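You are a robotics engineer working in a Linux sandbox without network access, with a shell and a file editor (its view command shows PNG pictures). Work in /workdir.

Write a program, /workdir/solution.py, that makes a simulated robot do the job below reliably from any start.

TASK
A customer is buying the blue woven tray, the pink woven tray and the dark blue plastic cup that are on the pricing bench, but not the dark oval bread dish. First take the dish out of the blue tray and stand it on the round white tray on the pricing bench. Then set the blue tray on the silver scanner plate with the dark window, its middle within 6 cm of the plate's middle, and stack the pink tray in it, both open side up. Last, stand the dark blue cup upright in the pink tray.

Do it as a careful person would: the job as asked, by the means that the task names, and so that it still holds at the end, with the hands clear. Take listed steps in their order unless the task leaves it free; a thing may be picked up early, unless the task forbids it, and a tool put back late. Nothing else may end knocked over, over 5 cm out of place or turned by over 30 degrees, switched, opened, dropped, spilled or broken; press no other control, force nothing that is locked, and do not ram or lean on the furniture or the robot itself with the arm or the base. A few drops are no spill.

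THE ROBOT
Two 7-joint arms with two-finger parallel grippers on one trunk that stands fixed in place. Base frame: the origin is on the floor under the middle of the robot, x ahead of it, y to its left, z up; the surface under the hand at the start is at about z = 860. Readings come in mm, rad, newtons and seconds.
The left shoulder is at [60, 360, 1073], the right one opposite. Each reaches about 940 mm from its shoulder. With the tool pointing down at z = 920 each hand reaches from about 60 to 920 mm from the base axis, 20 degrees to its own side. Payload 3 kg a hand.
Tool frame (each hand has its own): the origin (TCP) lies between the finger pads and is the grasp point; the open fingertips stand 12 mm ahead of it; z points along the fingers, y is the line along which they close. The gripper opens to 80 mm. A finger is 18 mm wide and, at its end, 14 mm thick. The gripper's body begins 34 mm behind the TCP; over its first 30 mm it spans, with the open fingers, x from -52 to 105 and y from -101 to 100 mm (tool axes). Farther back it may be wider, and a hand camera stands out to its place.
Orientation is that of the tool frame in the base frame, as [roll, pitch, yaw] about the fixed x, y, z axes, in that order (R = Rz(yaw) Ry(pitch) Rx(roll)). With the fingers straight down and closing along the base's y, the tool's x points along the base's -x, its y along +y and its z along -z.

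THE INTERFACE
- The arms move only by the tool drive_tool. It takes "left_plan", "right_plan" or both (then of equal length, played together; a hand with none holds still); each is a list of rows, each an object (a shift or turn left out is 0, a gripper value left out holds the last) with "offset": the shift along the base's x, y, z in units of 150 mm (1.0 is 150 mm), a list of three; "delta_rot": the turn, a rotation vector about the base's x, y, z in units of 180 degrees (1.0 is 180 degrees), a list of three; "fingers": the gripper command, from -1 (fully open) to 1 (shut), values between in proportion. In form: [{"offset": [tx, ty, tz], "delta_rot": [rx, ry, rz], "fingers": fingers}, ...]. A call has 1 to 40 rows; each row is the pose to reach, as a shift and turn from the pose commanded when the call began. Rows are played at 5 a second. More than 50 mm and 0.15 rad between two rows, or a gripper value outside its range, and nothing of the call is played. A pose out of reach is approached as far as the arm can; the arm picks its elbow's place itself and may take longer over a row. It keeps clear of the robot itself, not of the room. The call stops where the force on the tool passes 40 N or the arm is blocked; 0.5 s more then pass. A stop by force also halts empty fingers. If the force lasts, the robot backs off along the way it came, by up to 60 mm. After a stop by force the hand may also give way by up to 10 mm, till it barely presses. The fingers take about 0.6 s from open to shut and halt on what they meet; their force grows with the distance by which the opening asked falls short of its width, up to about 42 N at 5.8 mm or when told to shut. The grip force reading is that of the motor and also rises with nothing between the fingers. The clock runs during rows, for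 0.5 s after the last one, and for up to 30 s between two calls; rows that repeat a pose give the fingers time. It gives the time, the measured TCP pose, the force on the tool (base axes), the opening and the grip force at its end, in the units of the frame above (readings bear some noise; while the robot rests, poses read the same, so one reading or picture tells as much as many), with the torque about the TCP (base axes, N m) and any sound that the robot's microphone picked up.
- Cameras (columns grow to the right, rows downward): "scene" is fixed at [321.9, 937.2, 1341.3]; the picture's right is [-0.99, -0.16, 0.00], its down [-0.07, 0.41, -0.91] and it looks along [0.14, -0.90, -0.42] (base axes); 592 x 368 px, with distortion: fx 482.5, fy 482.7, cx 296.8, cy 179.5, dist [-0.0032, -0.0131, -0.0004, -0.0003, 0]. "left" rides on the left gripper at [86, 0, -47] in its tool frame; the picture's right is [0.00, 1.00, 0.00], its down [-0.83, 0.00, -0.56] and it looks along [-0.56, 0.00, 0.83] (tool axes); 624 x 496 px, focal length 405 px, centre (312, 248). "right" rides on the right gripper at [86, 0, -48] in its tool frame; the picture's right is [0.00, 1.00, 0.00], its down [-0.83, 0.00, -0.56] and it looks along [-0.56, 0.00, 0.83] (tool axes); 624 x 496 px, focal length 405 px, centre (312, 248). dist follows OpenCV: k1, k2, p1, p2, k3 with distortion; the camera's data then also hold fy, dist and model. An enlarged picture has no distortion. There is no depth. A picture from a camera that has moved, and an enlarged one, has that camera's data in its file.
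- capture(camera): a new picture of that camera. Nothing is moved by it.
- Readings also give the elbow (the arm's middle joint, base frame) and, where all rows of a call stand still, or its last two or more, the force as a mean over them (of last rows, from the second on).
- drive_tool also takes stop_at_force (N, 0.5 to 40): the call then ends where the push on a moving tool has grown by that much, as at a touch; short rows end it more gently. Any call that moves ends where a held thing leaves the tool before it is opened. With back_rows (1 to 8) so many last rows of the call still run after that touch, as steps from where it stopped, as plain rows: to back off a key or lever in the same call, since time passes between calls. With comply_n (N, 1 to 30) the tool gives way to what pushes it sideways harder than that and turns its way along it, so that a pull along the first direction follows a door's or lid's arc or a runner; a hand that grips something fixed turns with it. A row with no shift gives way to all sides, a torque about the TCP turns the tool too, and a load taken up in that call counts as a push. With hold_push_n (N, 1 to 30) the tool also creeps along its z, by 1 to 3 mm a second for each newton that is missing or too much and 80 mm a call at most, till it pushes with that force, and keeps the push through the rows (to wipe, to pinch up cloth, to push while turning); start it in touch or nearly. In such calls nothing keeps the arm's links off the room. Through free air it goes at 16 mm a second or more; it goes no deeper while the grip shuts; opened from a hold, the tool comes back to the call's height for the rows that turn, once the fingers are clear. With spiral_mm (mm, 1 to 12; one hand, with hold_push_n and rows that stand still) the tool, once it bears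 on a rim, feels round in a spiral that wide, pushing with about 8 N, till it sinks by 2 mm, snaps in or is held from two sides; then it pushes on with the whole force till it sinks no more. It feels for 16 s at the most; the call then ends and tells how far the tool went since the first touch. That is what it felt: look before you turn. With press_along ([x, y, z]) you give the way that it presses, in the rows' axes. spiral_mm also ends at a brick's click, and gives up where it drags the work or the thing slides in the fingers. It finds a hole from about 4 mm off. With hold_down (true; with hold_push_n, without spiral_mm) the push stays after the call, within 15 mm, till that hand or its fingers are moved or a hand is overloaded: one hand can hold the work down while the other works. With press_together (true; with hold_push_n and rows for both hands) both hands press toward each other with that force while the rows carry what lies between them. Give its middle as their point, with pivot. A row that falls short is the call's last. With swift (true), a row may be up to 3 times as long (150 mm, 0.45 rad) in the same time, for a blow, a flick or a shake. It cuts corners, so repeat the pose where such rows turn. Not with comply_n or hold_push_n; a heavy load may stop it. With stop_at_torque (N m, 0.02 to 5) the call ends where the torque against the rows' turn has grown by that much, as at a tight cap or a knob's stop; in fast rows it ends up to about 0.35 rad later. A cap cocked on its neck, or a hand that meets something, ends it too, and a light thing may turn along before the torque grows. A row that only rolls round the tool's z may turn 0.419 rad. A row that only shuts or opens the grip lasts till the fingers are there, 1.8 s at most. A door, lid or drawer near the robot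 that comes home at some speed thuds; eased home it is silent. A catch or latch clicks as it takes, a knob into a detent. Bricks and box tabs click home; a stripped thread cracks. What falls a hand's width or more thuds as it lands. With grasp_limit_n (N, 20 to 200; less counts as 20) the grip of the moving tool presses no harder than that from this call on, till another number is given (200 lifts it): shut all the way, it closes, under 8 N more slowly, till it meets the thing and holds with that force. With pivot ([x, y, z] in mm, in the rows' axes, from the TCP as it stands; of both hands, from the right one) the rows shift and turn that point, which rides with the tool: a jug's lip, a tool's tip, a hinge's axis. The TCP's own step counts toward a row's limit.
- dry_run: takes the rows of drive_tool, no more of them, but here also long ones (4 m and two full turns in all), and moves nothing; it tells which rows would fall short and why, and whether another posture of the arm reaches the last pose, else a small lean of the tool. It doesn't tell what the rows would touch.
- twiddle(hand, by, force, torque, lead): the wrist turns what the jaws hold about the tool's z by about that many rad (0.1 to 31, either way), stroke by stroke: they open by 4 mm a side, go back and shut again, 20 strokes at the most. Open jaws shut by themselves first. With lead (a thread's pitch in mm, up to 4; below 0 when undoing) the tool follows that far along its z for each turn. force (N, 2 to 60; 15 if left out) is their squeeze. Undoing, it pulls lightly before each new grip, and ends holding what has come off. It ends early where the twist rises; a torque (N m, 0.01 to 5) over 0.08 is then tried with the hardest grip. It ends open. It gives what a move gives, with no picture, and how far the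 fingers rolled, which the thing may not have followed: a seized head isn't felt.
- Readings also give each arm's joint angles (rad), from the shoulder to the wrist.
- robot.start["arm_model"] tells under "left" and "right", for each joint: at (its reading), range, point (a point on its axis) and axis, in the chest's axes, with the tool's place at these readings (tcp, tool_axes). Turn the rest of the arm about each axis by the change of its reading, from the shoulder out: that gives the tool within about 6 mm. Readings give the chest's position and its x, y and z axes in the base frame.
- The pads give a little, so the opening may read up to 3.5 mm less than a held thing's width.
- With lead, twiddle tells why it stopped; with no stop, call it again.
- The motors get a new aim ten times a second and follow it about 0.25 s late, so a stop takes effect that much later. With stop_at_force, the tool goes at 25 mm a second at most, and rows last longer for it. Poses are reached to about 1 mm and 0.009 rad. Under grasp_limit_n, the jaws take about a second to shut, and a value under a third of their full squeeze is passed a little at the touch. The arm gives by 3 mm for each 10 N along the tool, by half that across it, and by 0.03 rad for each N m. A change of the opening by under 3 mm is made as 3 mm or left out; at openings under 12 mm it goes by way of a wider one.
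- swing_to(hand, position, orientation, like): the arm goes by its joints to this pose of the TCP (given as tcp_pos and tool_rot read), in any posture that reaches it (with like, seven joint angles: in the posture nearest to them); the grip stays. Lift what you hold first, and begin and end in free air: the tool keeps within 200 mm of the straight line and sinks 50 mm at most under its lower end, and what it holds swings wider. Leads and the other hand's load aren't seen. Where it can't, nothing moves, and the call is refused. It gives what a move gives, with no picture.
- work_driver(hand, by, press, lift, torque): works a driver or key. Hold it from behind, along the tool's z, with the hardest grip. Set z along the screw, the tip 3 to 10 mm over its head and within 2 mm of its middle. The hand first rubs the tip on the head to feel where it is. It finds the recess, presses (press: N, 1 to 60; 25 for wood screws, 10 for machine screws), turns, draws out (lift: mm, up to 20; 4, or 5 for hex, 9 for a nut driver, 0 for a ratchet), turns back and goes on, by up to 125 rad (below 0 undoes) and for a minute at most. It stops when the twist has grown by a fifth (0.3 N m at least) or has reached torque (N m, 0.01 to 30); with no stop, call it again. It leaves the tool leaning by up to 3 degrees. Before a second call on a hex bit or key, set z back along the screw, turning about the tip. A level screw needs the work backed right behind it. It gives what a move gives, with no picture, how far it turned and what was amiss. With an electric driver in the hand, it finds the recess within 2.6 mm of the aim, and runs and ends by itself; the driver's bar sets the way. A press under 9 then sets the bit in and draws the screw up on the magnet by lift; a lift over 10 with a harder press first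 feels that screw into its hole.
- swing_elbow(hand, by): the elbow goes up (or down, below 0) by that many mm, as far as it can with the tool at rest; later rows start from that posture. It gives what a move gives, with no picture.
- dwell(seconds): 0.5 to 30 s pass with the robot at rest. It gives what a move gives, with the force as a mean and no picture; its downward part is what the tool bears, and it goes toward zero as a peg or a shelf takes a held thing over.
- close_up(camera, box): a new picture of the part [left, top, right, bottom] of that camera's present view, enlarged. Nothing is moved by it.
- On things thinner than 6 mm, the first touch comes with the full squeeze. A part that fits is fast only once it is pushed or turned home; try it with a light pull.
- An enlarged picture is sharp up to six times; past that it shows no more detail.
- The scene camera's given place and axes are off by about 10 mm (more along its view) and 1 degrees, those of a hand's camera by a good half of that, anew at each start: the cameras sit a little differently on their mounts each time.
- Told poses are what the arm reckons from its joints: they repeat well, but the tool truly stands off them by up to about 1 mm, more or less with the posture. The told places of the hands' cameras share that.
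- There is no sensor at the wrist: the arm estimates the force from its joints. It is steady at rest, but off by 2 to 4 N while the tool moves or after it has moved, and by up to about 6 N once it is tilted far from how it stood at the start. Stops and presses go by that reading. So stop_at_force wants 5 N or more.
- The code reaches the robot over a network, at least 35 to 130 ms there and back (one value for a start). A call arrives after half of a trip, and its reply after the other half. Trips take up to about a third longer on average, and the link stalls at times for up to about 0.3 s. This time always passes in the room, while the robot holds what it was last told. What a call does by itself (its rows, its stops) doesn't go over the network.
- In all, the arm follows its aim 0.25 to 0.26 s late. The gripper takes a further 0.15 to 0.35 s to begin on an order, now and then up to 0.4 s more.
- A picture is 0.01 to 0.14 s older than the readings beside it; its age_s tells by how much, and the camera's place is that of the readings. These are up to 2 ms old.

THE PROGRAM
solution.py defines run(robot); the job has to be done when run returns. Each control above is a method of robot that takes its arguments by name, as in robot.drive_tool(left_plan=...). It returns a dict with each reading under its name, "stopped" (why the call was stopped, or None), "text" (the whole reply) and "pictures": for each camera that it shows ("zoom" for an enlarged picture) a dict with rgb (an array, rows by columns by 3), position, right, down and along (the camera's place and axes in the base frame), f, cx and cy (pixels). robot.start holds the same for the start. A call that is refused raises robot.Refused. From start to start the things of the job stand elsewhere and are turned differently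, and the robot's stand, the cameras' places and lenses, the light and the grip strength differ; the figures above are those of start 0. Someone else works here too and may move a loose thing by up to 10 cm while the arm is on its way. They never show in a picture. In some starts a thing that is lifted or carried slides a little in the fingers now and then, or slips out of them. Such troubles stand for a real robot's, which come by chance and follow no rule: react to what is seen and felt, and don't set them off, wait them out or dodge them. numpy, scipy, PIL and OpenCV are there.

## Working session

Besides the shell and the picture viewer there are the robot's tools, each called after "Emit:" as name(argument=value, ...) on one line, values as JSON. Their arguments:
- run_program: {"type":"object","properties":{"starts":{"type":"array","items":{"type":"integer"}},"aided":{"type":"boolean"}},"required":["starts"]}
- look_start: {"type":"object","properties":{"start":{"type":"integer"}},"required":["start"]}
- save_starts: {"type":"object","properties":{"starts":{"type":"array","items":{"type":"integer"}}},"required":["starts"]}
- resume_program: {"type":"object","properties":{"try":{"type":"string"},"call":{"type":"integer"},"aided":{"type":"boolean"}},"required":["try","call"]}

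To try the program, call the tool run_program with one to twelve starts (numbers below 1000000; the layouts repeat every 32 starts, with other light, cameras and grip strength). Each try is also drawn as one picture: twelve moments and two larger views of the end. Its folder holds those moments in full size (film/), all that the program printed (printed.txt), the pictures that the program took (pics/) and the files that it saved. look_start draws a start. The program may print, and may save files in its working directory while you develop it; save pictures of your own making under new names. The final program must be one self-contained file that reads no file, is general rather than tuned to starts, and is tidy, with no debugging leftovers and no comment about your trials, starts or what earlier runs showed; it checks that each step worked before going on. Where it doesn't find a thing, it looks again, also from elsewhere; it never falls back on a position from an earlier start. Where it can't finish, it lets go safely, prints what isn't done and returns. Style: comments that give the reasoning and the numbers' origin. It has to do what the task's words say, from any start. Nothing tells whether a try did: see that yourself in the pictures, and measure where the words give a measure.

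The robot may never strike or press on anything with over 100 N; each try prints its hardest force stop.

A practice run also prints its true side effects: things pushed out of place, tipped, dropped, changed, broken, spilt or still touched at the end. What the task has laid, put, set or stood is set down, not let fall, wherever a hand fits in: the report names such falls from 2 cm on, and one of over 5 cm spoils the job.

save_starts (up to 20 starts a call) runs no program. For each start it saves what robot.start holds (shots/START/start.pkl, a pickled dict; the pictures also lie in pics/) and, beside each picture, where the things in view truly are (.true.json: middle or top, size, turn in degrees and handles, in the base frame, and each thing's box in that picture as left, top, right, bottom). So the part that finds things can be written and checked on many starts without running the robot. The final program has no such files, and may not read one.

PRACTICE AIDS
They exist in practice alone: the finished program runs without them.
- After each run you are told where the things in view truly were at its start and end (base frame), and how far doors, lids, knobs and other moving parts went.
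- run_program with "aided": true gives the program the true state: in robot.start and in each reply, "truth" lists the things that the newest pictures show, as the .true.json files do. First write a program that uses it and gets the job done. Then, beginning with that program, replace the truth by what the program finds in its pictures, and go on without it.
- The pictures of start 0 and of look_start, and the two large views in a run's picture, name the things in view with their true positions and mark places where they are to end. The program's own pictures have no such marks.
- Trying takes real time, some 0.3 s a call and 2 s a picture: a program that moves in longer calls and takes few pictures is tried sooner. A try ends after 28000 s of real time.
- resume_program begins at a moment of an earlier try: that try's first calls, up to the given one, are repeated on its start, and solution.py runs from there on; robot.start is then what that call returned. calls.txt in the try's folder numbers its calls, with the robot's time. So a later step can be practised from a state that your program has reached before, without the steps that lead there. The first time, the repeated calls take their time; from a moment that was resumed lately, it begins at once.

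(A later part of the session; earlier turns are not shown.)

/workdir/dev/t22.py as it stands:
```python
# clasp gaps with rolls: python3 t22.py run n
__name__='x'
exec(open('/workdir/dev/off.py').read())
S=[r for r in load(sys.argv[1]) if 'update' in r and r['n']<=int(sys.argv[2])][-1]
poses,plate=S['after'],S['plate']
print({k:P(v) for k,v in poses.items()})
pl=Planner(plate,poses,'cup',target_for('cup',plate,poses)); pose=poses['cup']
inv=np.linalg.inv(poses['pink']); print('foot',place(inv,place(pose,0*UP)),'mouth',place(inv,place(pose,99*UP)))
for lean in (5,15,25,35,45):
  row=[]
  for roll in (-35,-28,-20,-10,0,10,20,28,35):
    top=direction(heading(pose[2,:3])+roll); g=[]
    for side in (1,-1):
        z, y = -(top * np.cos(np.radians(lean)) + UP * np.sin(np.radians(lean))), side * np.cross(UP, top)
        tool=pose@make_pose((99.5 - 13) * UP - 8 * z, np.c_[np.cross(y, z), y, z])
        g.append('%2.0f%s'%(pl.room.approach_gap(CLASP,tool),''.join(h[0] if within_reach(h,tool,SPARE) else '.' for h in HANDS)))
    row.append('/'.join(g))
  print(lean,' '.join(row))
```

Emit:
run_program(starts=[120,121,122,123,124,125,126,127,128,129,130,131], aided=true)

```text
start 120: the program ran to its end; ended at 281 s after 201 calls; force stops 0; side effects: none; picture: runs/025_start120/film.png
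truly, at the start (base frame, mm): bread dish middle [600.0, -410.0, 898.0], turned 0.0 degrees; round tray middle [506.0, -112.0, 876.0], turned 10.0 degrees; woven tray middle [600.0, -410.0, 891.0], turned -90.0 degrees; scanner plate top [760.0, -100.0, 862.0], turned -90.0 degrees; woven tray middle [717.0, 355.0, 891.0], turned 57.0 degrees; plastic cup middle [401.0, 103.0, 910.0], turned 98.0 degrees; new tray top [717.0, 355.0, 864.0], turned 57.0 degrees; promotion sticker middle [642.0, -595.0, 861.0], turned -94.0 degrees; barcode scanner trigger middle [1006.0, 75.0, 985.0], turned to -0.0 degrees (shut 0.0, open 12.0); backing card middle [640.0, -630.0, 860.0], turned -94.0 degrees; print key middle [913.0, -428.0, 949.0], slid to -0.0 (shut 0.0, open 3.0)
truly, at the end (base frame, mm): bread dish middle [484.0, -110.0, 897.0], turned 90.0 degrees; round tray middle [506.0, -112.0, 876.0], turned 10.0 degrees; woven tray middle [806.0, -99.0, 893.0], turned -173.0 degrees; scanner plate top [760.0, -100.0, 862.0], turned -90.0 degrees; woven tray middle [805.0, -99.0, 899.0], turned 7.0 degrees; plastic cup middle [804.0, -101.0, 922.0], turned 62.0 degrees; new tray top [805.0, -99.0, 872.0], turned 7.0 degrees
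truly, parts that move: barcode scanner trigger turns from 0 (shut) to 12 (open) degrees: -0 at the start, -0 to -0 on the way, -0 at the end; print key slides from 0 (shut) to 3 (open) mm: -0 at the start, -0 to -0 on the way, -0 at the end; price checker switch turns from -12 (shut) to 12 (open) degrees: 12 at the start, 12 to 12 on the way, 12 at the end; clear key slides from 0 (shut) to 3 (open) mm: -0 at the start, -0 to -0 on the way, -0 at the end; printer lid turns from 0 (shut) to 95 (open) degrees: -0 at the start, -0 to -0 on the way, -0 at the end; top label chest drawer slides from 0 (shut) to 655 (open) mm: 0 at the start, 0 to 0 on the way, 0 at the end; second label chest drawer slides from 0 (shut) to 655 (open) mm: 0 at the start, 0 to 0 on the way, 0 at the end; cleaning cabinet drawer slides from 0 (shut) to 655 (open) mm: 0 at the start, 0 to 0 on the way, 0 at the end
FORCED DROP cup 15 24 (673.9 36.4 971.6 y4.3 t0.0)
Setback: the dark blue cup slipped out of the fingers.
All done.

start 121: the program ran to its end; ended at 323 s after 221 calls; force stops 1, the hardest at 48 N; side effects: none; picture: runs/025_start121/film.png
truly, at the start (base frame, mm): bread dish middle [550.0, -360.0, 898.0], turned 0.0 degrees; round tray middle [389.0, -27.0, 876.0], turned 87.0 degrees; woven tray middle [550.0, -360.0, 891.0], turned -90.0 degrees; scanner plate top [710.0, -50.0, 862.0], turned -90.0 degrees; woven tray middle [512.0, 450.0, 891.0], turned -81.0 degrees; plastic cup middle [317.0, 210.0, 910.0], turned -110.0 degrees; new tray top [512.0, 450.0, 864.0], turned -81.0 degrees; ticket printer middle [915.0, -340.0, 902.0], turned -90.0 degrees; printer lid middle [966.0, -340.0, 958.0], turned to -0.0 degrees (shut 0.0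, open 95.0); label roll middle [954.0, -340.0, 910.0], turned -90.0 degrees; top label chest drawer middle [594.0, 467.0, 741.0], slid to 0.0 (shut 0.0, open 655.0); label roll middle [990.0, -205.0, 890.0], turned -90.0 degrees; clear key middle [975.0, -85.0, 900.0], slid to -0.0 (shut 0.0, open 3.0)
truly, at the end (base frame, mm): bread dish middle [376.0, -24.0, 897.0], turned 90.0 degrees; round tray middle [389.0, -27.0, 876.0], turned 87.0 degrees; woven tray middle [712.0, -33.0, 894.0], turned 0.0 degrees; scanner plate top [710.0, -50.0, 862.0], turned -90.0 degrees; woven tray middle [712.0, -33.0, 899.0], turned 180.0 degrees; plastic cup middle [712.0, -30.0, 922.0], turned -6.0 degrees; new tray top [712.0, -33.0, 872.0], turned 180.0 degrees
truly, parts that move: printer lid turns from 0 (shut) to 95 (open) degrees: -0 at the start, -0 to -0 on the way, -0 at the end; top label chest drawer slides from 0 (shut) to 655 (open) mm: 0 at the start, 0 to 0 on the way, 0 at the end; clear key slides from 0 (shut) to 3 (open) mm: -0 at the start, -0 to -0 on the way, -0 at the end; barcode scanner trigger turns from 0 (shut) to 12 (open) degrees: -0 at the start, -0 to -0 on the way, -0 at the end; price checker switch turns from -12 (shut) to 12 (open) degrees: 12 at the start, 12 to 12 on the way, 12 at the end; print key slides from 0 (shut) to 3 (open) mm: -0 at the start, -0 to -0 on the way, -0 at the end; left stock cupboard door turns from 0 (shut) to 108 (open) degrees: 0 at the start, 0 to 0 on the way, 0 at the end; second label chest drawer slides from 0 (shut) to 655 (open) mm: 0 at the start, 0 to 0 on the way, 0 at the end
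FORCED DROP cup 20 27 (605.6 32.9 971.6 y43.9 t0.0)
Setback: the dark blue cup slipped out of the fingers.
Setback: the dark blue cup was held up on its way.
All done.

start 122: the program ran to its end; ended at 247 s after 170 calls; force stops 0; side effects: none; picture: runs/025_start122/film.png
truly, at the start (base frame, mm): bread dish middle [600.0, -360.0, 898.0], turned 0.0 degrees; round tray middle [421.0, -20.0, 876.0], turned -172.0 degrees; woven tray middle [600.0, -360.0, 891.0], turned -90.0 degrees; scanner plate top [760.0, -50.0, 862.0], turned -90.0 degrees; woven tray middle [689.0, 495.0, 891.0], turned -20.0 degrees; plastic cup middle [396.0, 451.0, 910.0], turned 33.0 degrees; new tray top [689.0, 495.0, 864.0], turned -20.0 degrees; print key middle [913.0, -378.0, 949.0], slid to -0.0 (shut 0.0, open 3.0); ticket printer middle [965.0, -340.0, 902.0], turned -90.0 degrees; printer lid middle [1016.0, -340.0, 958.0], turned to -0.0 degrees (shut 0.0, open 95.0); barcode scanner trigger middle [1006.0, 125.0, 985.0], turned to -0.0 degrees (shut 0.0, open 12.0)
truly, at the end (base frame, mm): bread dish middle [415.0, -18.0, 897.0], turned 90.0 degrees; round tray middle [421.0, -20.0, 876.0], turned -172.0 degrees; woven tray middle [747.0, -34.0, 894.0], turned 0.0 degrees; scanner plate top [760.0, -50.0, 862.0], turned -90.0 degrees; woven tray middle [747.0, -34.0, 898.0], turned 0.0 degrees; plastic cup middle [747.0, -32.0, 921.0], turned -58.0 degrees; new tray top [747.0, -34.0, 871.0], turned 0.0 degrees
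truly, parts that move: print key slides from 0 (shut) to 3 (open) mm: -0 at the start, -0 to -0 on the way, -0 at the end; printer lid turns from 0 (shut) to 95 (open) degrees: -0 at the start, -0 to -0 on the way, -0 at the end; barcode scanner trigger turns from 0 (shut) to 12 (open) degrees: -0 at the start, -0 to -0 on the way, -0 at the end; price checker switch turns from -12 (shut) to 12 (open) degrees: 12 at the start, 12 to 12 on the way, 12 at the end; clear key slides from 0 (shut) to 3 (open) mm: -0 at the start, -0 to -0 on the way, -0 at the end; left stock cupboard door turns from 0 (shut) to 108 (open) degrees: 0 at the start, 0 to 0 on the way, 0 at the end; top label chest drawer slides from 0 (shut) to 655 (open) mm: 0 at the start, 0 to 0 on the way, 0 at the end; second label chest drawer slides from 0 (shut) to 655 (open) mm: 0 at the start, 0 to 0 on the way, 0 at the end
FORCED DROP cup 22 31 (640.2 112.1 971.6 y-0.2 t0.0)
Setback: the dark blue cup slipped out of the fingers.
All done.

start 123: the program ran to its end; ended at 231 s after 175 calls; force stops 1, the hardest at 40 N; side effects: none; picture: runs/025_start123/film.png
truly, at the start (base frame, mm): bread dish middle [550.0, -460.0, 898.0], turned 0.0 degrees; round tray middle [435.0, -138.0, 876.0], turned -77.0 degrees; woven tray middle [550.0, -460.0, 891.0], turned -90.0 degrees; scanner plate top [710.0, -150.0, 862.0], turned -90.0 degrees; woven tray middle [670.0, 285.0, 891.0], turned 162.0 degrees; plastic cup middle [295.0, 319.0, 910.0], turned 20.0 degrees; new tray top [670.0, 285.0, 864.0], turned 162.0 degrees; barcode scanner trigger middle [956.0, 25.0, 985.0], turned to -0.0 degrees (shut 0.0, open 12.0); lid middle [1005.0, 200.0, 1027.0],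 turned -80.0 degrees; barcode scanner middle [990.0, 25.0, 956.0], turned -90.0 degrees
truly, at the end (base frame, mm): bread dish middle [413.0, -138.0, 897.0], turned 90.0 degrees; round tray middle [435.0, -138.0, 876.0], turned -77.0 degrees; woven tray middle [745.0, -164.0, 894.0], turned -172.0 degrees; scanner plate top [710.0, -150.0, 862.0], turned -90.0 degrees; woven tray middle [745.0, -164.0, 898.0], turned -172.0 degrees; plastic cup middle [746.0, -165.0, 921.0], turned 23.0 degrees; new tray top [745.0, -164.0, 871.0], turned -172.0 degrees
truly, parts that move: barcode scanner trigger turns from 0 (shut) to 12 (open) degrees: -0 at the start, -0 to -0 on the way, -0 at the end; price checker switch turns from -12 (shut) to 12 (open) degrees: 12 at the start, 12 to 12 on the way, 12 at the end; print key slides from 0 (shut) to 3 (open) mm: -0 at the start, -0 to -0 on the way, -0 at the end; printer lid turns from 0 (shut) to 95 (open) degrees: -0 at the start, -0 to -0 on the way, -0 at the end; clear key slides from 0 (shut) to 3 (open) mm: -0 at the start, -0 to -0 on the way, -0 at the end; second label chest drawer slides from 0 (shut) to 655 (open) mm: 0 at the start, 0 to 0 on the way, 0 at the end
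FORCED DROP cup 29 35 (663.6 -78.5 971.5 y6.2 t0.0)
Setback: the dark blue cup slipped out of the fingers.
All done.

start 124: the program ran to its end; ended at 346 s after 234 calls; force stops 0; side effects: none; picture: runs/025_start124/film.png
truly, at the start (base frame, mm): bread dish middle [550.0, -410.0, 898.0], turned 0.0 degrees; round tray middle [391.0, -115.0, 876.0], turned 5.0 degrees; woven tray middle [550.0, -410.0, 891.0], turned -90.0 degrees; scanner plate top [710.0, -100.0, 862.0], turned -90.0 degrees; woven tray middle [608.0, 205.0, 891.0], turned 93.0 degrees; plastic cup middle [301.0, 190.0, 910.0], turned 83.0 degrees; new tray top [608.0, 205.0, 864.0], turned 93.0 degrees; print key middle [863.0, -428.0, 949.0], slid to -0.0 (shut 0.0, open 3.0); ticket printer middle [915.0, -390.0, 902.0], turned -90.0 degrees; printer lid middle [966.0, -390.0, 958.0], turned to -0.0 degrees (shut 0.0, open 95.0); barcode scanner trigger middle [956.0, 75.0, 985.0], turned to -0.0 degrees (shut 0.0, open 12.0); label roll middle [954.0, -390.0, 910.0], turned -90.0 degrees; delivery docket middle [750.0, -630.0, 860.0], turned -86.0 degrees
truly, at the end (base frame, mm): bread dish middle [378.0, -113.0, 897.0], turned 90.0 degrees; round tray middle [391.0, -115.0, 876.0], turned 5.0 degrees; woven tray middle [711.0, -99.0, 894.0], turned -173.0 degrees; scanner plate top [710.0, -100.0, 862.0], turned -90.0 degrees; woven tray middle [711.0, -99.0, 898.0], turned -173.0 degrees; plastic cup middle [709.0, -98.0, 921.0], turned 95.0 degrees; new tray top [711.0, -99.0, 871.0], turned -173.0 degrees
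truly, parts that move: print key slides from 0 (shut) to 3 (open) mm: -0 at the start, -0 to -0 on the way, -0 at the end; printer lid turns from 0 (shut) to 95 (open) degrees: -0 at the start, -0 to -0 on the way, -0 at the end; barcode scanner trigger turns from 0 (shut) to 12 (open) degrees: -0 at the start, -0 to -0 on the way, -0 at the end; price checker switch turns from -12 (shut) to 12 (open) degrees: 12 at the start, 12 to 12 on the way, 12 at the end; clear key slides from 0 (shut) to 3 (open) mm: -0 at the start, -0 to -0 on the way, -0 at the end
Setback: the hand was stopped on its way to the pink tray.
Setback: the blue tray has slid down and hangs from its lip.
Setback: the dark blue cup slipped out of the fingers.
All done.

start 125: the program ran to its end; ended at 234 s after 175 calls; force stops 0; side effects: none; picture: runs/025_start125/film.png
truly, at the start (base frame, mm): bread dish middle [500.0, -460.0, 898.0], turned 0.0 degrees; round tray middle [384.0, -128.0, 876.0], turned 167.0 degrees; woven tray middle [500.0, -460.0, 891.0], turned -90.0 degrees; scanner plate top [660.0, -150.0, 862.0], turned -90.0 degrees; woven tray middle [501.0, 251.0, 891.0], turned 179.0 degrees; plastic cup middle [295.0, 335.0, 910.0], turned 65.0 degrees; new tray top [501.0, 251.0, 864.0], turned 179.0 degrees
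truly, at the end (base frame, mm): bread dish middle [362.0, -127.0, 897.0], turned 90.0 degrees; round tray middle [384.0, -128.0, 876.0], turned 167.0 degrees; woven tray middle [674.0, -164.0, 894.0], turned -165.0 degrees; scanner plate top [660.0, -150.0, 862.0], turned -90.0 degrees; woven tray middle [674.0, -164.0, 899.0], turned 15.0 degrees; plastic cup middle [674.0, -165.0, 922.0], turned 31.0 degrees; new tray top [674.0, -164.0, 872.0], turned 15.0 degrees
truly, parts that move: barcode scanner trigger turns from 0 (shut) to 12 (open) degrees: -0 at the start, -0 to -0 on the way, -0 at the end; price checker switch turns from -12 (shut) to 12 (open) degrees: 12 at the start, 12 to 12 on the way, 12 at the end; clear key slides from 0 (shut) to 3 (open) mm: -0 at the start, -0 to -0 on the way, -0 at the end; print key slides from 0 (shut) to 3 (open) mm: -0 at the start, -0 to -0 on the way, -0 at the end; printer lid turns from 0 (shut) to 95 (open) degrees: -0 at the start, -0 to -0 on the way, -0 at the end
FORCED DROP cup 25 33 (579.1 -41.2 971.6 y-11.3 t0.0)
Setback: the dark blue cup slipped out of the fingers.
All done.

start 126: the program ran to its end; ended at 320 s after 226 calls; force stops 0; side effects: none; picture: runs/025_start126/film.png
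truly, at the start (base frame, mm): bread dish middle [550.0, -460.0, 898.0], turned 0.0 degrees; round tray middle [357.0, -131.0, 876.0], turned 5.0 degrees; woven tray middle [550.0, -460.0, 891.0], turned -90.0 degrees; scanner plate top [710.0, -150.0, 862.0], turned -90.0 degrees; woven tray middle [592.0, 329.0, 891.0], turned -32.0 degrees; plastic cup middle [281.0, 122.0, 910.0], turned -92.0 degrees; new tray top [592.0, 329.0, 864.0], turned -32.0 degrees; barcode scanner trigger middle [956.0, 25.0, 985.0], turned to -0.0 degrees (shut 0.0, open 12.0); lid middle [1005.0, 200.0, 1027.0], turned -80.0 degrees; barcode scanner middle [990.0, 25.0, 956.0], turned -90.0 degrees; glass storage jar middle [1005.0, 200.0, 942.0], turned -80.0 degrees
truly, at the end (base frame, mm): bread dish middle [355.0, -130.0, 897.0], turned 90.0 degrees; round tray middle [357.0, -131.0, 876.0], turned 5.0 degrees; woven tray middle [742.0, -150.0, 894.0], turned 0.0 degrees; scanner plate top [710.0, -150.0, 862.0], turned -90.0 degrees; woven tray middle [742.0, -150.0, 898.0], turned 0.0 degrees; plastic cup middle [741.0, -152.0, 921.0], turned 158.0 degrees; new tray top [742.0, -150.0, 871.0], turned 0.0 degrees
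truly, parts that move: barcode scanner trigger turns from 0 (shut) to 12 (open) degrees: -0 at the start, -0 to -0 on the way, -0 at the end; price checker switch turns from -12 (shut) to 12 (open) degrees: 12 at the start, 12 to 12 on the way, 12 at the end; clear key slides from 0 (shut) to 3 (open) mm: -0 at the start, -0 to -0 on the way, -0 at the end; print key slides from 0 (shut) to 3 (open) mm: -0 at the start, -0 to -0 on the way, -0 at the end; printer lid turns from 0 (shut) to 95 (open) degrees: -0 at the start, -0 to -0 on the way, -0 at the end
FORCED DROP cup 23 28 (656.3 -99.0 971.6 y0.1 t0.0)
Setback: the dark blue cup slipped out of the fingers.
Setback: the dark blue cup was held up on its way.
All done.

start 127: the program ran to its end; ended at 274 s after 201 calls; force stops 0; side effects: none; picture: runs/025_start127/film.png
truly, at the start (base frame, mm): bread dish middle [600.0, -410.0, 898.0], turned 0.0 degrees; round tray middle [516.0, -72.0, 877.0], turned 114.0 degrees; woven tray middle [600.0, -410.0, 891.0], turned -90.0 degrees; scanner plate top [760.0, -100.0, 862.0], turned -90.0 degrees; woven tray middle [776.0, 412.0, 891.0], turned -156.0 degrees; plastic cup middle [339.0, 230.0, 910.0], turned -16.0 degrees; new tray top [776.0, 412.0, 864.0], turned -156.0 degrees; promotion sticker middle [642.0, -595.0, 861.0], turned -94.0 degrees; print key middle [913.0, -428.0, 949.0], slid to -0.0 (shut 0.0, open 3.0); backing card middle [640.0, -630.0, 860.0], turned -94.0 degrees
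truly, at the end (base frame, mm): bread dish middle [493.0, -70.0, 898.0], turned 90.0 degrees; round tray middle [516.0, -71.0, 877.0], turned 114.0 degrees; woven tray middle [804.0, -99.0, 893.0], turned -173.0 degrees; scanner plate top [760.0, -100.0, 862.0], turned -90.0 degrees; woven tray middle [804.0, -99.0, 898.0], turned -173.0 degrees; plastic cup middle [805.0, -100.0, 921.0], turned -63.0 degrees; new tray top [804.0, -99.0, 871.0], turned -173.0 degrees
truly, parts that move: print key slides from 0 (shut) to 3 (open) mm: -0 at the start, -0 to -0 on the way, -0 at the end; barcode scanner trigger turns from 0 (shut) to 12 (open) degrees: -0 at the start, -0 to -0 on the way, -0 at the end; price checker switch turns from -12 (shut) to 12 (open) degrees: 12 at the start, 12 to 12 on the way, 12 at the end; clear key slides from 0 (shut) to 3 (open) mm: -0 at the start, -0 to -0 on the way, -0 at the end; printer lid turns from 0 (shut) to 95 (open) degrees: -0 at the start, -0 to -0 on the way, -0 at the end; top label chest drawer slides from 0 (shut) to 655 (open) mm: 0 at the start, 0 to 0 on the way, 0 at the end; second label chest drawer slides from 0 (shut) to 655 (open) mm: 0 at the start, 0 to 0 on the way, 0 at the end; third label chest drawer slides from 0 (shut) to 655 (open) mm: 0 at the start, 0 to 0 on the way, 0 at the end
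FORCED DROP cup 24 30 (707.5 -29.8 971.6 y5.5 t0.0)
Setback: the dark blue cup slipped out of the fingers.
All done.

start 128: the program ran to its end; ended at 245 s after 183 calls; force stops 0; side effects: none; picture: runs/025_start128/film.png
truly, at the start (base frame, mm): bread dish middle [550.0, -360.0, 898.0], turned 0.0 degrees; round tray middle [352.0, -43.0, 876.0], turned -2.0 degrees; woven tray middle [550.0, -360.0, 891.0], turned -90.0 degrees; scanner plate top [710.0, -50.0, 862.0], turned -90.0 degrees; woven tray middle [613.0, 312.0, 891.0], turned -98.0 degrees; plastic cup middle [305.0, 178.0, 910.0], turned -91.0 degrees; new tray top [613.0, 312.0, 864.0], turned -98.0 degrees; promotion sticker middle [592.0, -545.0, 861.0], turned -94.0 degrees; backing card middle [590.0, -580.0, 860.0], turned -94.0 degrees; barcode scanner trigger middle [957.0, 125.0, 985.0], turned to -0.0 degrees (shut 0.0, open 12.0); print key middle [863.0, -378.0, 949.0], slid to -0.0 (shut 0.0, open 3.0); barcode scanner middle [990.0, 125.0, 956.0], turned -90.0 degrees
truly, at the end (base frame, mm): bread dish middle [351.0, -42.0, 897.0], turned 90.0 degrees; round tray middle [352.0, -43.0, 876.0], turned -2.0 degrees; woven tray middle [681.0, -80.0, 893.0], turned -15.0 degrees; scanner plate top [710.0, -50.0, 862.0], turned -90.0 degrees; woven tray middle [681.0, -80.0, 898.0], turned -15.0 degrees; plastic cup middle [681.0, -81.0, 921.0], turned -32.0 degrees; new tray top [681.0, -80.0, 871.0], turned -15.0 degrees
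truly, parts that move: barcode scanner trigger turns from 0 (shut) to 12 (open) degrees: -0 at the start, -0 to -0 on the way, -0 at the end; print key slides from 0 (shut) to 3 (open) mm: -0 at the start, -0 to -0 on the way, -0 at the end; price checker switch turns from -12 (shut) to 12 (open) degrees: 12 at the start, 12 to 12 on the way, 12 at the end; clear key slides from 0 (shut) to 3 (open) mm: -0 at the start, -0 to -0 on the way, -0 at the end; printer lid turns from 0 (shut) to 95 (open) degrees: -0 at the start, -0 to -0 on the way, -0 at the end; left stock cupboard door turns from 0 (shut) to 108 (open) degrees: 0 at the start, 0 to 0 on the way, 0 at the end
FORCED DROP cup 21 26 (627.5 5.3 971.6 y35.9 t0.0)
Setback: the dark blue cup slipped out of the fingers.
Setback: the dark blue cup is no longer where it was.
All done.

start 129: the program ran to its end; ended at 309 s after 220 calls; force stops 0; side effects: none; picture: runs/025_start129/film.png
truly, at the start (base frame, mm): bread dish middle [500.0, -460.0, 898.0], turned 0.0 degrees; round tray middle [410.0, -152.0, 876.0], turned -89.0 degrees; woven tray middle [500.0, -460.0, 891.0], turned -90.0 degrees; scanner plate top [660.0, -150.0, 862.0], turned -90.0 degrees; woven tray middle [576.0, 424.0, 891.0], turned 81.0 degrees; plastic cup middle [246.0, 136.0, 910.0], turned -23.0 degrees; new tray top [576.0, 424.0, 864.0], turned 81.0 degrees; barcode scanner trigger middle [906.0, 25.0, 985.0], turned to -0.0 degrees (shut 0.0, open 12.0); lid middle [955.0, 200.0, 1027.0], turned -80.0 degrees; barcode scanner middle [940.0, 25.0, 956.0], turned -90.0 degrees; glass storage jar middle [955.0, 200.0, 942.0], turned -80.0 degrees; price checker switch middle [925.0,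 -130.0, 900.0], turned to 12.0 degrees (shut -12.0, open 12.0); plastic cup middle [960.0, 360.0, 910.0], turned -23.0 degrees
truly, at the end (base frame, mm): bread dish middle [388.0, -151.0, 897.0], turned 90.0 degrees; round tray middle [410.0, -152.0, 876.0], turned -89.0 degrees; woven tray middle [705.0, -150.0, 894.0], turned -173.0 degrees; scanner plate top [660.0, -150.0, 862.0], turned -90.0 degrees; woven tray middle [704.0, -150.0, 899.0], turned 7.0 degrees; plastic cup middle [705.0, -150.0, 922.0], turned -66.0 degrees; new tray top [704.0, -150.0, 872.0], turned 7.0 degrees
truly, parts that move: barcode scanner trigger turns from 0 (shut) to 12 (open) degrees: -0 at the start, -0 to -0 on the way, -0 at the end; price checker switch turns from -12 (shut) to 12 (open) degrees: 12 at the start, 12 to 12 on the way, 12 at the end; clear key slides from 0 (shut) to 3 (open) mm: -0 at the start, -0 to -0 on the way, -0 at the end; print key slides from 0 (shut) to 3 (open) mm: -0 at the start, -0 to -0 on the way, -0 at the end; printer lid turns from 0 (shut) to 95 (open) degrees: -0 at the start, -0 to -0 on the way, -0 at the end; top label chest drawer slides from 0 (shut) to 655 (open) mm: 0 at the start, 0 to 0 on the way, 0 at the end; second label chest drawer slides from 0 (shut) to 655 (open) mm: 0 at the start, 0 to 0 on the way, 0 at the end; third label chest drawer slides from 0 (shut) to 655 (open) mm: 0 at the start, 0 to 0 on the way, 0 at the end
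FORCED DROP cup 23 29 (606.6 -88.6 971.6 y5.6 t0.0)
Setback: the dark blue cup slipped out of the fingers.
Setback: the dark blue cup is no longer where it was.
All done.

start 130: the program ran to its end; ended at 216 s after 160 calls; force stops 0; side effects: cup tipped; cup was dropped, not set down; plastic cup was let fall 9 cm into its place; picture: runs/025_start130/film.png
truly, at the start (base frame, mm): bread dish middle [550.0, -410.0, 898.0], turned 0.0 degrees; round tray middle [400.0, -100.0, 876.0], turned -90.0 degrees; woven tray middle [550.0, -410.0, 891.0], turned -90.0 degrees; scanner plate top [710.0, -100.0, 862.0], turned -90.0 degrees; woven tray middle [537.0, 293.0, 891.0], turned -2.0 degrees; plastic cup middle [306.0, 238.0, 910.0], turned 132.0 degrees; new tray top [537.0, 293.0, 864.0], turned -2.0 degrees; barcode scanner trigger middle [956.0, 75.0, 985.0], turned to -0.0 degrees (shut 0.0, open 12.0); promotion sticker middle [592.0, -595.0, 861.0], turned -94.0 degrees; barcode scanner middle [990.0, 75.0, 956.0], turned -90.0 degrees; backing card middle [590.0, -630.0, 860.0], turned -94.0 degrees; print key middle [863.0, -428.0, 949.0], slid to -0.0 (shut 0.0, open 3.0); promotion sticker middle [588.0, -665.0, 861.0], turned -94.0 degrees; lid middle [1005.0, 250.0, 1027.0], turned -80.0 degrees
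truly, at the end (base frame, mm): bread dish middle [384.0, -98.0, 897.0], turned 90.0 degrees; round tray middle [400.0, -100.0, 876.0], turned -90.0 degrees; woven tray middle [725.0, -114.0, 893.0], turned -165.0 degrees; scanner plate top [710.0, -100.0, 862.0], turned -90.0 degrees; woven tray middle [725.0, -114.0, 898.0], turned -165.0 degrees; plastic cup middle [605.0, 2.0, 924.0], turned 141.0 degrees; new tray top [725.0, -114.0, 871.0], turned -165.0 degrees
truly, parts that move: barcode scanner trigger turns from 0 (shut) to 12 (open) degrees: -0 at the start, -0 to -0 on the way, -0 at the end; print key slides from 0 (shut) to 3 (open) mm: -0 at the start, -0 to -0 on the way, -0 at the end; price checker switch turns from -12 (shut) to 12 (open) degrees: 12 at the start, 12 to 12 on the way, 12 at the end; printer lid turns from 0 (shut) to 95 (open) degrees: -0 at the start, -0 to -0 on the way, -0 at the end; clear key slides from 0 (shut) to 3 (open) mm: -0 at the start, -0 to -0 on the way, -0 at the end; top label chest drawer slides from 0 (shut) to 655 (open) mm: 0 at the start, 0 to 0 on the way, 0 at the end; second label chest drawer slides from 0 (shut) to 655 (open) mm: 0 at the start, 0 to 0 on the way, 0 at the end
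FORCED DROP cup 23 29 (635.2 -38.4 971.6 y-11.6 t0.0)
Setback: the dark blue cup slipped out of the fingers.
Setback: no clear grip on the dark blue cup is in reach.
Setback: no clear grip on the dark blue cup is in reach.
Setback: no clear grip on the dark blue cup is in reach.
Not done: stand the cup in the pink tray.

start 131: the program ran to its end; ended at 273 s after 198 calls; force stops 0; side effects: none; picture: runs/025_start131/film.png
truly, at the start (base frame, mm): bread dish middle [600.0, -410.0, 898.0], turned 0.0 degrees; round tray middle [417.0, -83.0, 876.0], turned 70.0 degrees; woven tray middle [600.0, -410.0, 891.0], turned -90.0 degrees; scanner plate top [760.0, -100.0, 862.0], turned -90.0 degrees; woven tray middle [632.0, 378.0, 891.0], turned 12.0 degrees; plastic cup middle [375.0, 209.0, 910.0], turned -43.0 degrees; new tray top [632.0, 378.0, 864.0], turned 12.0 degrees
truly, at the end (base frame, mm): bread dish middle [412.0, -83.0, 897.0], turned 90.0 degrees; round tray middle [417.0, -83.0, 876.0], turned 70.0 degrees; woven tray middle [746.0, -99.0, 894.0], turned 0.0 degrees; scanner plate top [760.0, -100.0, 862.0], turned -90.0 degrees; woven tray middle [746.0, -99.0, 898.0], turned 0.0 degrees; plastic cup middle [746.0, -101.0, 921.0], turned -94.0 degrees; new tray top [746.0, -99.0, 871.0], turned 0.0 degrees
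truly, parts that move: barcode scanner trigger turns from 0 (shut) to 12 (open) degrees: -0 at the start, -0 to -0 on the way, -0 at the end; price checker switch turns from -12 (shut) to 12 (open) degrees: 12 at the start, 12 to 12 on the way, 12 at the end; print key slides from 0 (shut) to 3 (open) mm: -0 at the start, -0 to -0 on the way, -0 at the end; printer lid turns from 0 (shut) to 95 (open) degrees: -0 at the start, -0 to -0 on the way, -0 at the end; left stock cupboard door turns from 0 (shut) to 108 (open) degrees: 0 at the start, 0 to 0 on the way, 0 at the end; clear key slides from 0 (shut) to 3 (open) mm: -0 at the start, -0 to -0 on the way, -0 at the end; second label chest drawer slides from 0 (shut) to 655 (open) mm: 0 at the start, 0 to 0 on the way, 0 at the end
FORCED DROP cup 19 25 (653.4 -20.6 971.6 y0.2 t0.0)
Setback: the dark blue cup slipped out of the fingers.
All done.
```

```bash
cd /workdir/runs; for s in 121 123 126; do echo == $s; sed -n '/FORCED/,$p' 025_start$s/out.txt | grep -v "^    true $" | sed 's/round.*| cup/cup/' | cut -c1-230 | head -42; done
```

```text
== 121
PRINT FORCED DROP cup 20 27 (605.6 32.9 971.6 y43.9 t0.0)
  #136 t189.7 l n3 [619.2, 62.7, 1045.8] F [1.6, -1.6, -0.2] op 29.5 0.1 
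  #137 t190.9 l n3 [619.2, 62.7, 1045.8] F [1.7, -1.6, -0.1] op 29.5 0.1 
  #138 t192.6 l n3 [619.2, 62.7, 1045.8] F [1.7, -1.6, -0.1] op 0.0 23.8 
  #139 t194.2 l n5 [660.9, 35.4, 1045.7] F [2.1, -1.8, -0.2] op 0.0 23.3 
  #140 t195.9 l n3 [661.2, 35.5, 1044.9] F [1.8, -1.2, 0.2] op 44.0 0.2 
  #141 t197.4 l n4 [663.2, 42.7, 1115.0] F [-0.6, -0.9, 0.4] op 44.0 0.1 
  #142 t198.5 l n2 [663.2, 42.8, 1120.1] F [0.6, -0.7, -0.3] op 44.0 0.1 
PRINT Setback: the dark blue cup slipped out of the fingers.
 see#145 cup 698,24,902 y82 t86 [0.64 1.00]
    true cup 699,24,851 y-93 t85
PLAN cup left c3.2 pick (734.9 21.4 916.3 y175.7 t179.0) goal (530.4 259.9 887.5 y176.7 t84.5) put (532.2 346.0 901.6 y-89.1 t168.0) ASIDE
  #147 t209.7 l n12 [708.2, 35.1, 1119.7] F [1.3, -1.5, -0.7] op 80.1 0.1 
  #148 t211.2 l n4 [735.9, 21.3, 985.6] F [1.6, 0.0, -1.4] op 80.1 0.0 
 see#150 cup 698,23,902 y81 t86 [0.91 0.99]
  #151 t213.2 l n2 [735.3, 19.7, 965.3] F [0.3, -1.2, -0.5] op 80.1 0.1 
 see#153 cup 698,23,901 y81 t86 [0.74 0.98]
  #154 t216.4 l n3 [734.9, 20.2, 915.8] F [0.9, -0.2, -0.7] op 80.1 0.1 
  #155 t218.2 l n3 [734.9, 20.1, 915.9] F [0.8, -0.4, -0.7] op 72.2 17.1 
  #156 t221.1 l n11 [735.4, 20.4, 1025.7] F [-0.4, -0.4, -0.7] op 72.2 18.0 
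 grip cup d [ 0.  -0.4 -0.2] [ 0.2  0.5 -0.4] centre [ 699.    24.4 1014.6] y80.3 t85.4 sup 1.00
 see#158 round 388,-27,860 y0 t0 [0.62 1.00] | pink 709,-33,867 y-90 t0 [0.56 0.97] | dish 376,-25,863 y90 t0 [0.85 0.87]
    true cup 699,24,961 y-94 t85
  #159 t224.2 l n10 [713.4, 84.0, 989.9] F [0.6, -0.3, -0.7] op 72.2 17.6 
  #160 t226.6 l n9 [673.6, 170.3, 989.9] F [0.1, -2.4, 0.2] op 71.5 15.5 
  #161 t229.1 l n9 [622.3, 248.6, 987.5] F [-1.8, -1.1, 0.1] op 71.5 15.8 
  #162 t232.2 l n10 [563.5, 317.2, 922.2] F [1.4, -2.3, 0.1] op 70.8 16.6 
 grip cup d [ 1.7  0.3 -1.7] [-1.   6.3  0.1] centre [554.2 285.2 905.4] y160.5 t78.5 sup 1.00
 see#164 round 388,-27,860 y0 t0 [0.62 1.00] | pink 709,-34,867 y-90 t0 [0.78 0.99] | dish 376,-25,863 y90 t0 [0.85 0.88]
    true cup 555,288,843 y-2 t78
  #165 t234.6 l n7 [532.7, 345.1, 920.3] F [1.7, -0.5, -0.7] op 70.8 16.7 
 final goal (530.4 259.9 887.5 y176.7 t84.5) put (532.7 344.3 903.4 y-87.3 t165.9)
  #166 t236.3 l n4 [533.1, 345.0, 907.1] F [-0.8, -0.8, 6.2] op 70.8 16.4 
  #167 t238.6 l n3 [533.2, 345.1, 907.1] F [1.4, -0.3, -0.4] op 80.1 0.2 
  #168 t240.0 l n4 [547.4, 352.7, 971.4] F [-0.2, -1.2, 1.2] op 80.1 0.0 
  #169 t241.7 l n5 [547.2, 352.8, 1120.2] F [-0.5, -2.9, -2.2] op 80.1 0.1 
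 see#172 cup 537,311,887 y177 t85 [1.00 1.00]
    true cup 537,312,838 y6 t85
PLAN cup left c1.9 pick (537.1 352.9 901.4 y-89.7 t140.4) goal (734.4 -33.1 871.0 y89.9 t0.0) put (729.5 -35.9 961.2 y-150.1 t135.0) 
  #174 t250.9 l n14 [536.9, 398.2, 1119.4] F [2.0, -0.2, -0.8] op 80.1 0.1 
  #175 t252.7 l n5 [536.7, 398.4, 955.5] F [2.3, -1.0, -1.5] op 80.1 0.0 
 see#177 cup 537,312,888 y177 t85 [1.00 0.97]
== 123
PRINT FORCED DROP cup 29 35 (663.6 -78.5 971.5 y6.2 t0.0)
  #141 t188.6 r n3 [662.3, -110.3, 1045.2] F [-0.2, 0.6, 0.2] op 29.9 0.0  heard: thud
  #142 t189.8 r n3 [662.3, -110.3, 1045.2] F [-0.3, 0.5, 0.2] op 29.9 0.1 
  #143 t191.4 r n3 [662.3, -110.3, 1045.2] F [-0.2, 0.6, 0.4] op 0.0 21.3 
  #144 t193.3 r n7 [701.6, -152.5, 988.1] F [0.2, 1.7, 1.1] op 0.0 21.0 
  #145 t195.1 r n3 [701.7, -152.6, 988.3] F [0.9, 1.5, 0.4] op 44.3 0.1 
  #146 t196.5 r n4 [701.5, -159.7, 1057.8] F [-0.7, 1.3, 0.0] op 44.3 0.1 
  #147 t197.7 r n3 [701.3, -159.9, 1119.4] F [1.2, 2.1, -0.6] op 44.3 0.0 
PRINT Setback: the dark blue cup slipped out of the fingers.
 see#150 cup 676,-79,871 y-0 t0 [0.86 1.00]
    true tray 745,-164,862 y-82 t0 | cup 676,-80,871 y15 t0
PLAN cup right c1.3 pick (670.1 -46.5 945.0 y-170.0 t174.5) goal (742.6 -163.2 871.0 y7.7 t0.0) put (732.5 -131.5 943.0 y-162.3 t174.5) 
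  #152 t207.9 r n12 [668.7, -40.1, 1119.3] F [0.2, 1.0, -0.8] op 79.9 0.1 
  #153 t209.3 r n4 [668.9, -39.8, 1013.6] F [1.2, 1.3, 0.6] op 43.9 0.0 
 see#155 cup 675,-79,871 y-0 t0 [0.89 0.97]
  #156 t211.0 r n2 [668.2, -42.1, 994.1] F [1.1, 1.3, 0.3] op 43.9 0.2 
 see#158 cup 675,-79,871 y-0 t0 [0.86 0.96]
  #159 t213.9 r n3 [668.9, -46.6, 944.5] F [0.7, -0.6, 2.0] op 43.9 0.2 
  #160 t215.7 r n3 [669.0, -46.6, 944.7] F [0.7, -0.7, 2.1] op 4.0 26.7 
  #161 t217.1 r n4 [669.9, -46.5, 975.0] F [0.7, 0.1, 0.6] op 4.0 26.7 
 grip cup d [ 0.1 -0.8  0.1] [ 0.2 -0.4  0. ] centre [675.5 -78.4 950.7] y0.1 t0.5 sup 0.97
 see#163 round 434,-139,860 y0 t0 [0.79 0.98] | pink 743,-163,867 y98 t0 [0.38 1.00] | dish 411,-139,863 y90 t0 [1.00 0.82]
    true cup 677,-79,901 y15 t0
  #164 t219.0 r n5 [701.2, -89.4, 988.2] F [-0.3, 1.6, -0.7] op 4.0 27.1 
  #165 t220.4 r n4 [733.0, -132.2, 988.3] F [0.9, 0.5, 1.5] op 4.0 26.8 
 grip cup d [ 0.2 -0.4  0. ] [-0.2 -0.3  0. ] centre [ 743.  -162.8  964.1] y7.7 t0.3 sup 0.88
 see#167 round 434,-139,860 y0 t0 [0.79 1.00] | pink 743,-165,867 y98 t0 [0.64 1.00] | dish 411,-140,863 y90 t0 [1.00 0.82]
    true cup 744,-163,914 y23 t1
  #168 t222.2 r n4 [733.7, -134.2, 959.4] F [-0.1, -0.8, -1.7] op 4.0 26.9 
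 final goal (743.1 -164.6 871.0 y7.6 t0.0) put (733.1 -134.2 943.0 y-162.4 t174.5)
  #169 t223.7 r n4 [733.8, -133.8, 945.0] F [-1.6, -0.3, 4.2] op 4.0 26.9 
  #170 t225.3 r n3 [733.7, -133.6, 942.8] F [0.3, 0.6, 0.0] op 44.3 0.0 
  #171 t226.7 r n4 [730.3, -127.5, 1012.1] F [0.6, 1.9, 0.0] op 44.3 0.0 
  #172 t228.1 r n4 [730.1, -128.0, 1119.8] F [0.5, 0.6, 2.0] op 44.3 0.0 
 see#175 cup 745,-165,871 y8 t0 [0.81 0.98]
    true cup 746,-165,871 y23 t0
PRINT All done.
cpu 18.311857185
== 126
PRINT FORCED DROP cup 23 28 (656.3 -99.0 971.6 y0.1 t0.0)
  #137 t182.9 r n3 [661.9, -131.1, 1044.8] F [2.4, 0.6, -0.1] op 30.3 0.1  heard: thud
  #138 t184.1 r n3 [661.9, -131.1, 1044.8] F [2.2, 0.5, 0.1] op 30.3 0.1 
  #139 t185.7 r n3 [661.9, -131.1, 1044.8] F [2.1, 0.5, -0.1] op 0.0 24.6 
  #140 t187.7 r n7 [713.3, -161.2, 987.9] F [0.2, 1.2, 0.3] op 0.0 24.1 
  #141 t189.4 r n3 [713.3, -161.3, 988.0] F [0.4, 1.1, 0.3] op 44.4 0.0 
  #142 t190.8 r n4 [713.7, -167.7, 1057.6] F [1.4, 0.3, -1.2] op 44.4 0.0 
  #143 t192.0 r n3 [713.3, -167.7, 1119.7] F [0.6, 0.1, -0.3] op 44.4 0.1 
PRINT Setback: the dark blue cup slipped out of the fingers.
 see#146 cup 758,-101,900 y58 t84 [0.60 0.99]
    true cup 757,-101,863 y-91 t85
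PLAN cup right c4.0 pick (794.2 -101.6 916.8 y-1.0 t179.0) goal (530.0 -459.9 887.5 y-90.1 t84.5) put (531.3 -545.9 901.7 y-91.0 t169.9) ASIDE
  #148 t203.2 r n25 [751.5, -115.8, 1118.8] F [1.0, -0.3, -0.2] op 80.1 0.1 
  #149 t204.8 r n5 [792.7, -101.8, 985.8] F [2.4, -0.4, 0.6] op 80.1 0.1 
 see#151 cup 758,-102,901 y60 t84 [1.00 0.92]
  #152 t206.6 r n2 [793.5, -103.3, 966.2] F [2.7, 1.3, 1.5] op 80.1 0.0 
 see#154 cup 758,-102,901 y61 t85 [1.00 0.94]
  #155 t209.5 r n3 [793.9, -103.3, 916.6] F [1.6, 0.6, 1.9] op 80.1 0.1 
  #156 t211.1 r n3 [794.1, -103.0, 916.8] F [0.1, 0.6, 1.1] op 72.2 19.8 
  #157 t212.3 r n11 [794.1, -103.0, 955.6] F [1.1, -0.2, -0.8] op 60.4 0.1 stopped in row 4 (right hand): the held thing left the tool; the commanded pose is now the measured one
  #158 t213.5 r n3 [794.2, -102.9, 957.2] F [1.9, 0.6, -1.1] op 36.4 0.1 
  #159 t215.2 r n5 [795.4, -103.0, 953.1] F [1.4, -0.3, 3.6] op 0.0 25.7 stopped in row 3 (right hand): the force on the tool changed by as much as was asked; the commanded pose now l
  #160 t217.2 r n3 [794.2, -102.6, 952.5] F [0.9, -0.4, 2.3] op 79.6 0.0 
  #161 t218.6 r n4 [793.6, -103.6, 1022.0] F [0.5, 0.0, 0.4] op 79.6 0.0 
  #162 t220.1 r n4 [750.0, -118.7, 1118.9] F [1.9, 0.6, -0.4] op 79.6 0.0 
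PRINT Setback: the dark blue cup was held up on its way.
 see#165 cup 763,-79,899 y61 t84 [0.62 0.97]
    true cup 762,-79,849 y-93 t85
PLAN cup right c4.3 pick (737.1 -78.7 909.7 y-0.3 t169.5) goal (530.0 -459.9 887.5 y-90.1 t84.5) put (531.4 -483.3 895.6 y-89.2 t165.5) ASIDE
  #167 t234.3 r n25 [723.7, -78.8, 1118.8] F [1.0, -1.1, -0.6] op 79.6 0.1 
  #168 t235.9 r n5 [723.3, -78.7, 977.7] F [2.3, 0.5, -1.5] op 79.6 0.0 
 see#170 cup 762,-80,901 y62 t85 [1.00 0.98]
  #171 t237.8 r n2 [725.9, -79.2, 958.2] F [2.9, 0.9, 2.5] op 79.6 0.1 
 see#173 cup 762,-80,901 y63 t85 [1.00 0.94]
  #174 t241.0 r n3 [735.0, -79.7, 909.9] F [1.0, 1.9, 2.3] op 79.6 0.0 
  #175 t243.0 r n3 [735.0, -79.7, 909.9] F [1.0, 1.9, 2.4] op 61.2 20.3 
  #176 t245.8 r n11 [728.0, -79.7, 1020.3] F [1.4, 0.3, -2.3] op 61.2 20.2 
 grip cup d [ 0.  -0.4 -0.1] [ 0.3  0.6 -0. ] centre [ 753.9  -80.3 1014. ] y67.9 t86.1 sup 0.86
 see#178 round 358,-131,860 y0 t0 [0.66 0.91] | pink 742,-151,867 y90 t0 [0.48 1.00] | dish 356,-131,863 y90 t0 [1.00 0.76]
    true cup 755,-79,960 y-93 t85
  #179 t248.7 r n9 [705.0, -130.8, 976.8] F [1.4, 1.1, -1.1] op 61.2 19.7 
  #180 t250.3 r n5 [674.1, -200.0, 982.7] F [2.4, 0.8, -0.6] op 61.2 19.8 
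```

```bash
cd /workdir/dev; sed -n '/FORCED/,$p' ../runs/025_start130/out.txt | cut -c1-230 | head -12; python t22.py 025_start130 999; ls ../runs/025_start130/film
```

```text
PRINT FORCED DROP cup 23 29 (635.2 -38.4 971.6 y-11.6 t0.0)
  #139 t188.7 r n3 [634.2, -71.5, 1046.1] F [0.1, -0.1, 2.3] op 30.4 0.0  heard: thud
  #140 t189.9 r n3 [634.1, -71.5, 1046.1] F [0.0, 0.0, 2.2] op 30.4 0.1 
  #141 t191.5 r n3 [634.1, -71.5, 1046.1] F [0.1, 0.0, 2.2] op 0.0 27.2 
  #142 t193.5 r n7 [677.8, -108.5, 988.7] F [0.1, -0.4, 1.9] op 0.0 26.7 
  #143 t195.1 r n3 [677.6, -108.3, 988.9] F [0.1, 0.6, 1.4] op 43.7 0.0 
  #144 t196.4 r n4 [679.0, -116.7, 1058.7] F [0.2, 1.0, 0.6] op 43.7 0.0 
  #145 t197.6 r n3 [678.7, -116.2, 1120.2] F [-0.2, -0.4, 0.8] op 43.7 0.2 
PRINT Setback: the dark blue cup slipped out of the fingers.
 see#148 round 400,-98,860 y-0 t0 [0.72 1.00] | pink 724,-114,867 y-75 t0 [0.80 0.95] | dish 384,-97,863 y90 t0 [1.00 0.77] | cup LOST
    true cup 605,2,862 y141 t49
 see#151 round 400,-98,860 y-0 t0 [0.81 0.99] | pink 724,-114,867 y-75 t0 [0.93 1.00] | dish 384,-97,863 y90 t0 [1.00 0.79] | cup 608,10,875 y-0 t37 [1.00 0.76]
{'dish': '(383.9 -96.2 863.0 y89.6 t0.0)', 'pink': '(723.8 -113.5 867.0 y-74.8 t0.0)', 'blue': '(724.9 -114.0 862.0 y-74.8 t0.0)', 'round': '(400.0 -98.2 860.0 y-0.0 t0.0)', 'cup': '(632.7 -9.3 875.8 y-0.0 t38.0)'}
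foot [-124.48  -60.62    8.82] mouth [-171.09  -99.89   86.83]
5  1lr/ 2lr  2lr/ 3lr  1lr/ 2lr  3lr/ 7lr 11lr/14lr  8lr/13lr  1lr/ 7lr  1l./ 3l.  1l./ 2l.
15  2lr/ 2lr  1lr/ 3lr  2lr/ 3lr  8lr/ 8lr 14lr/14lr 14lr/14lr  4lr/ 7lr  3lr/ 4lr  1l./ 2l.
25  2lr/ 2lr  2lr/ 2lr  3lr/ 3lr  9lr/ 9lr 15lr/15lr 14lr/14lr  8lr/ 8lr  4lr/ 4lr  2lr/ 2lr
35  2lr/ 2lr  2lr/ 2lr  4lr/ 4lr 10lr/10lr 16lr/16lr 15lr/15lr  9lr/ 9lr  5lr/ 5lr  3lr/ 3lr
45  2lr/ 2lr  3lr/ 3lr  5lr/ 5lr 10lr/10lr 17lr/17lr 16lr/16lr 10lr/10lr  6lr/ 6lr  4lr/ 4lr
00_0s.png
01_18s.png
02_30s.png
03_47s.png
04_68s.png
05_87s.png
06_99s.png
07_120s.png
08_142s.png
09_170s.png
10_192s.png
11_216s.png
```

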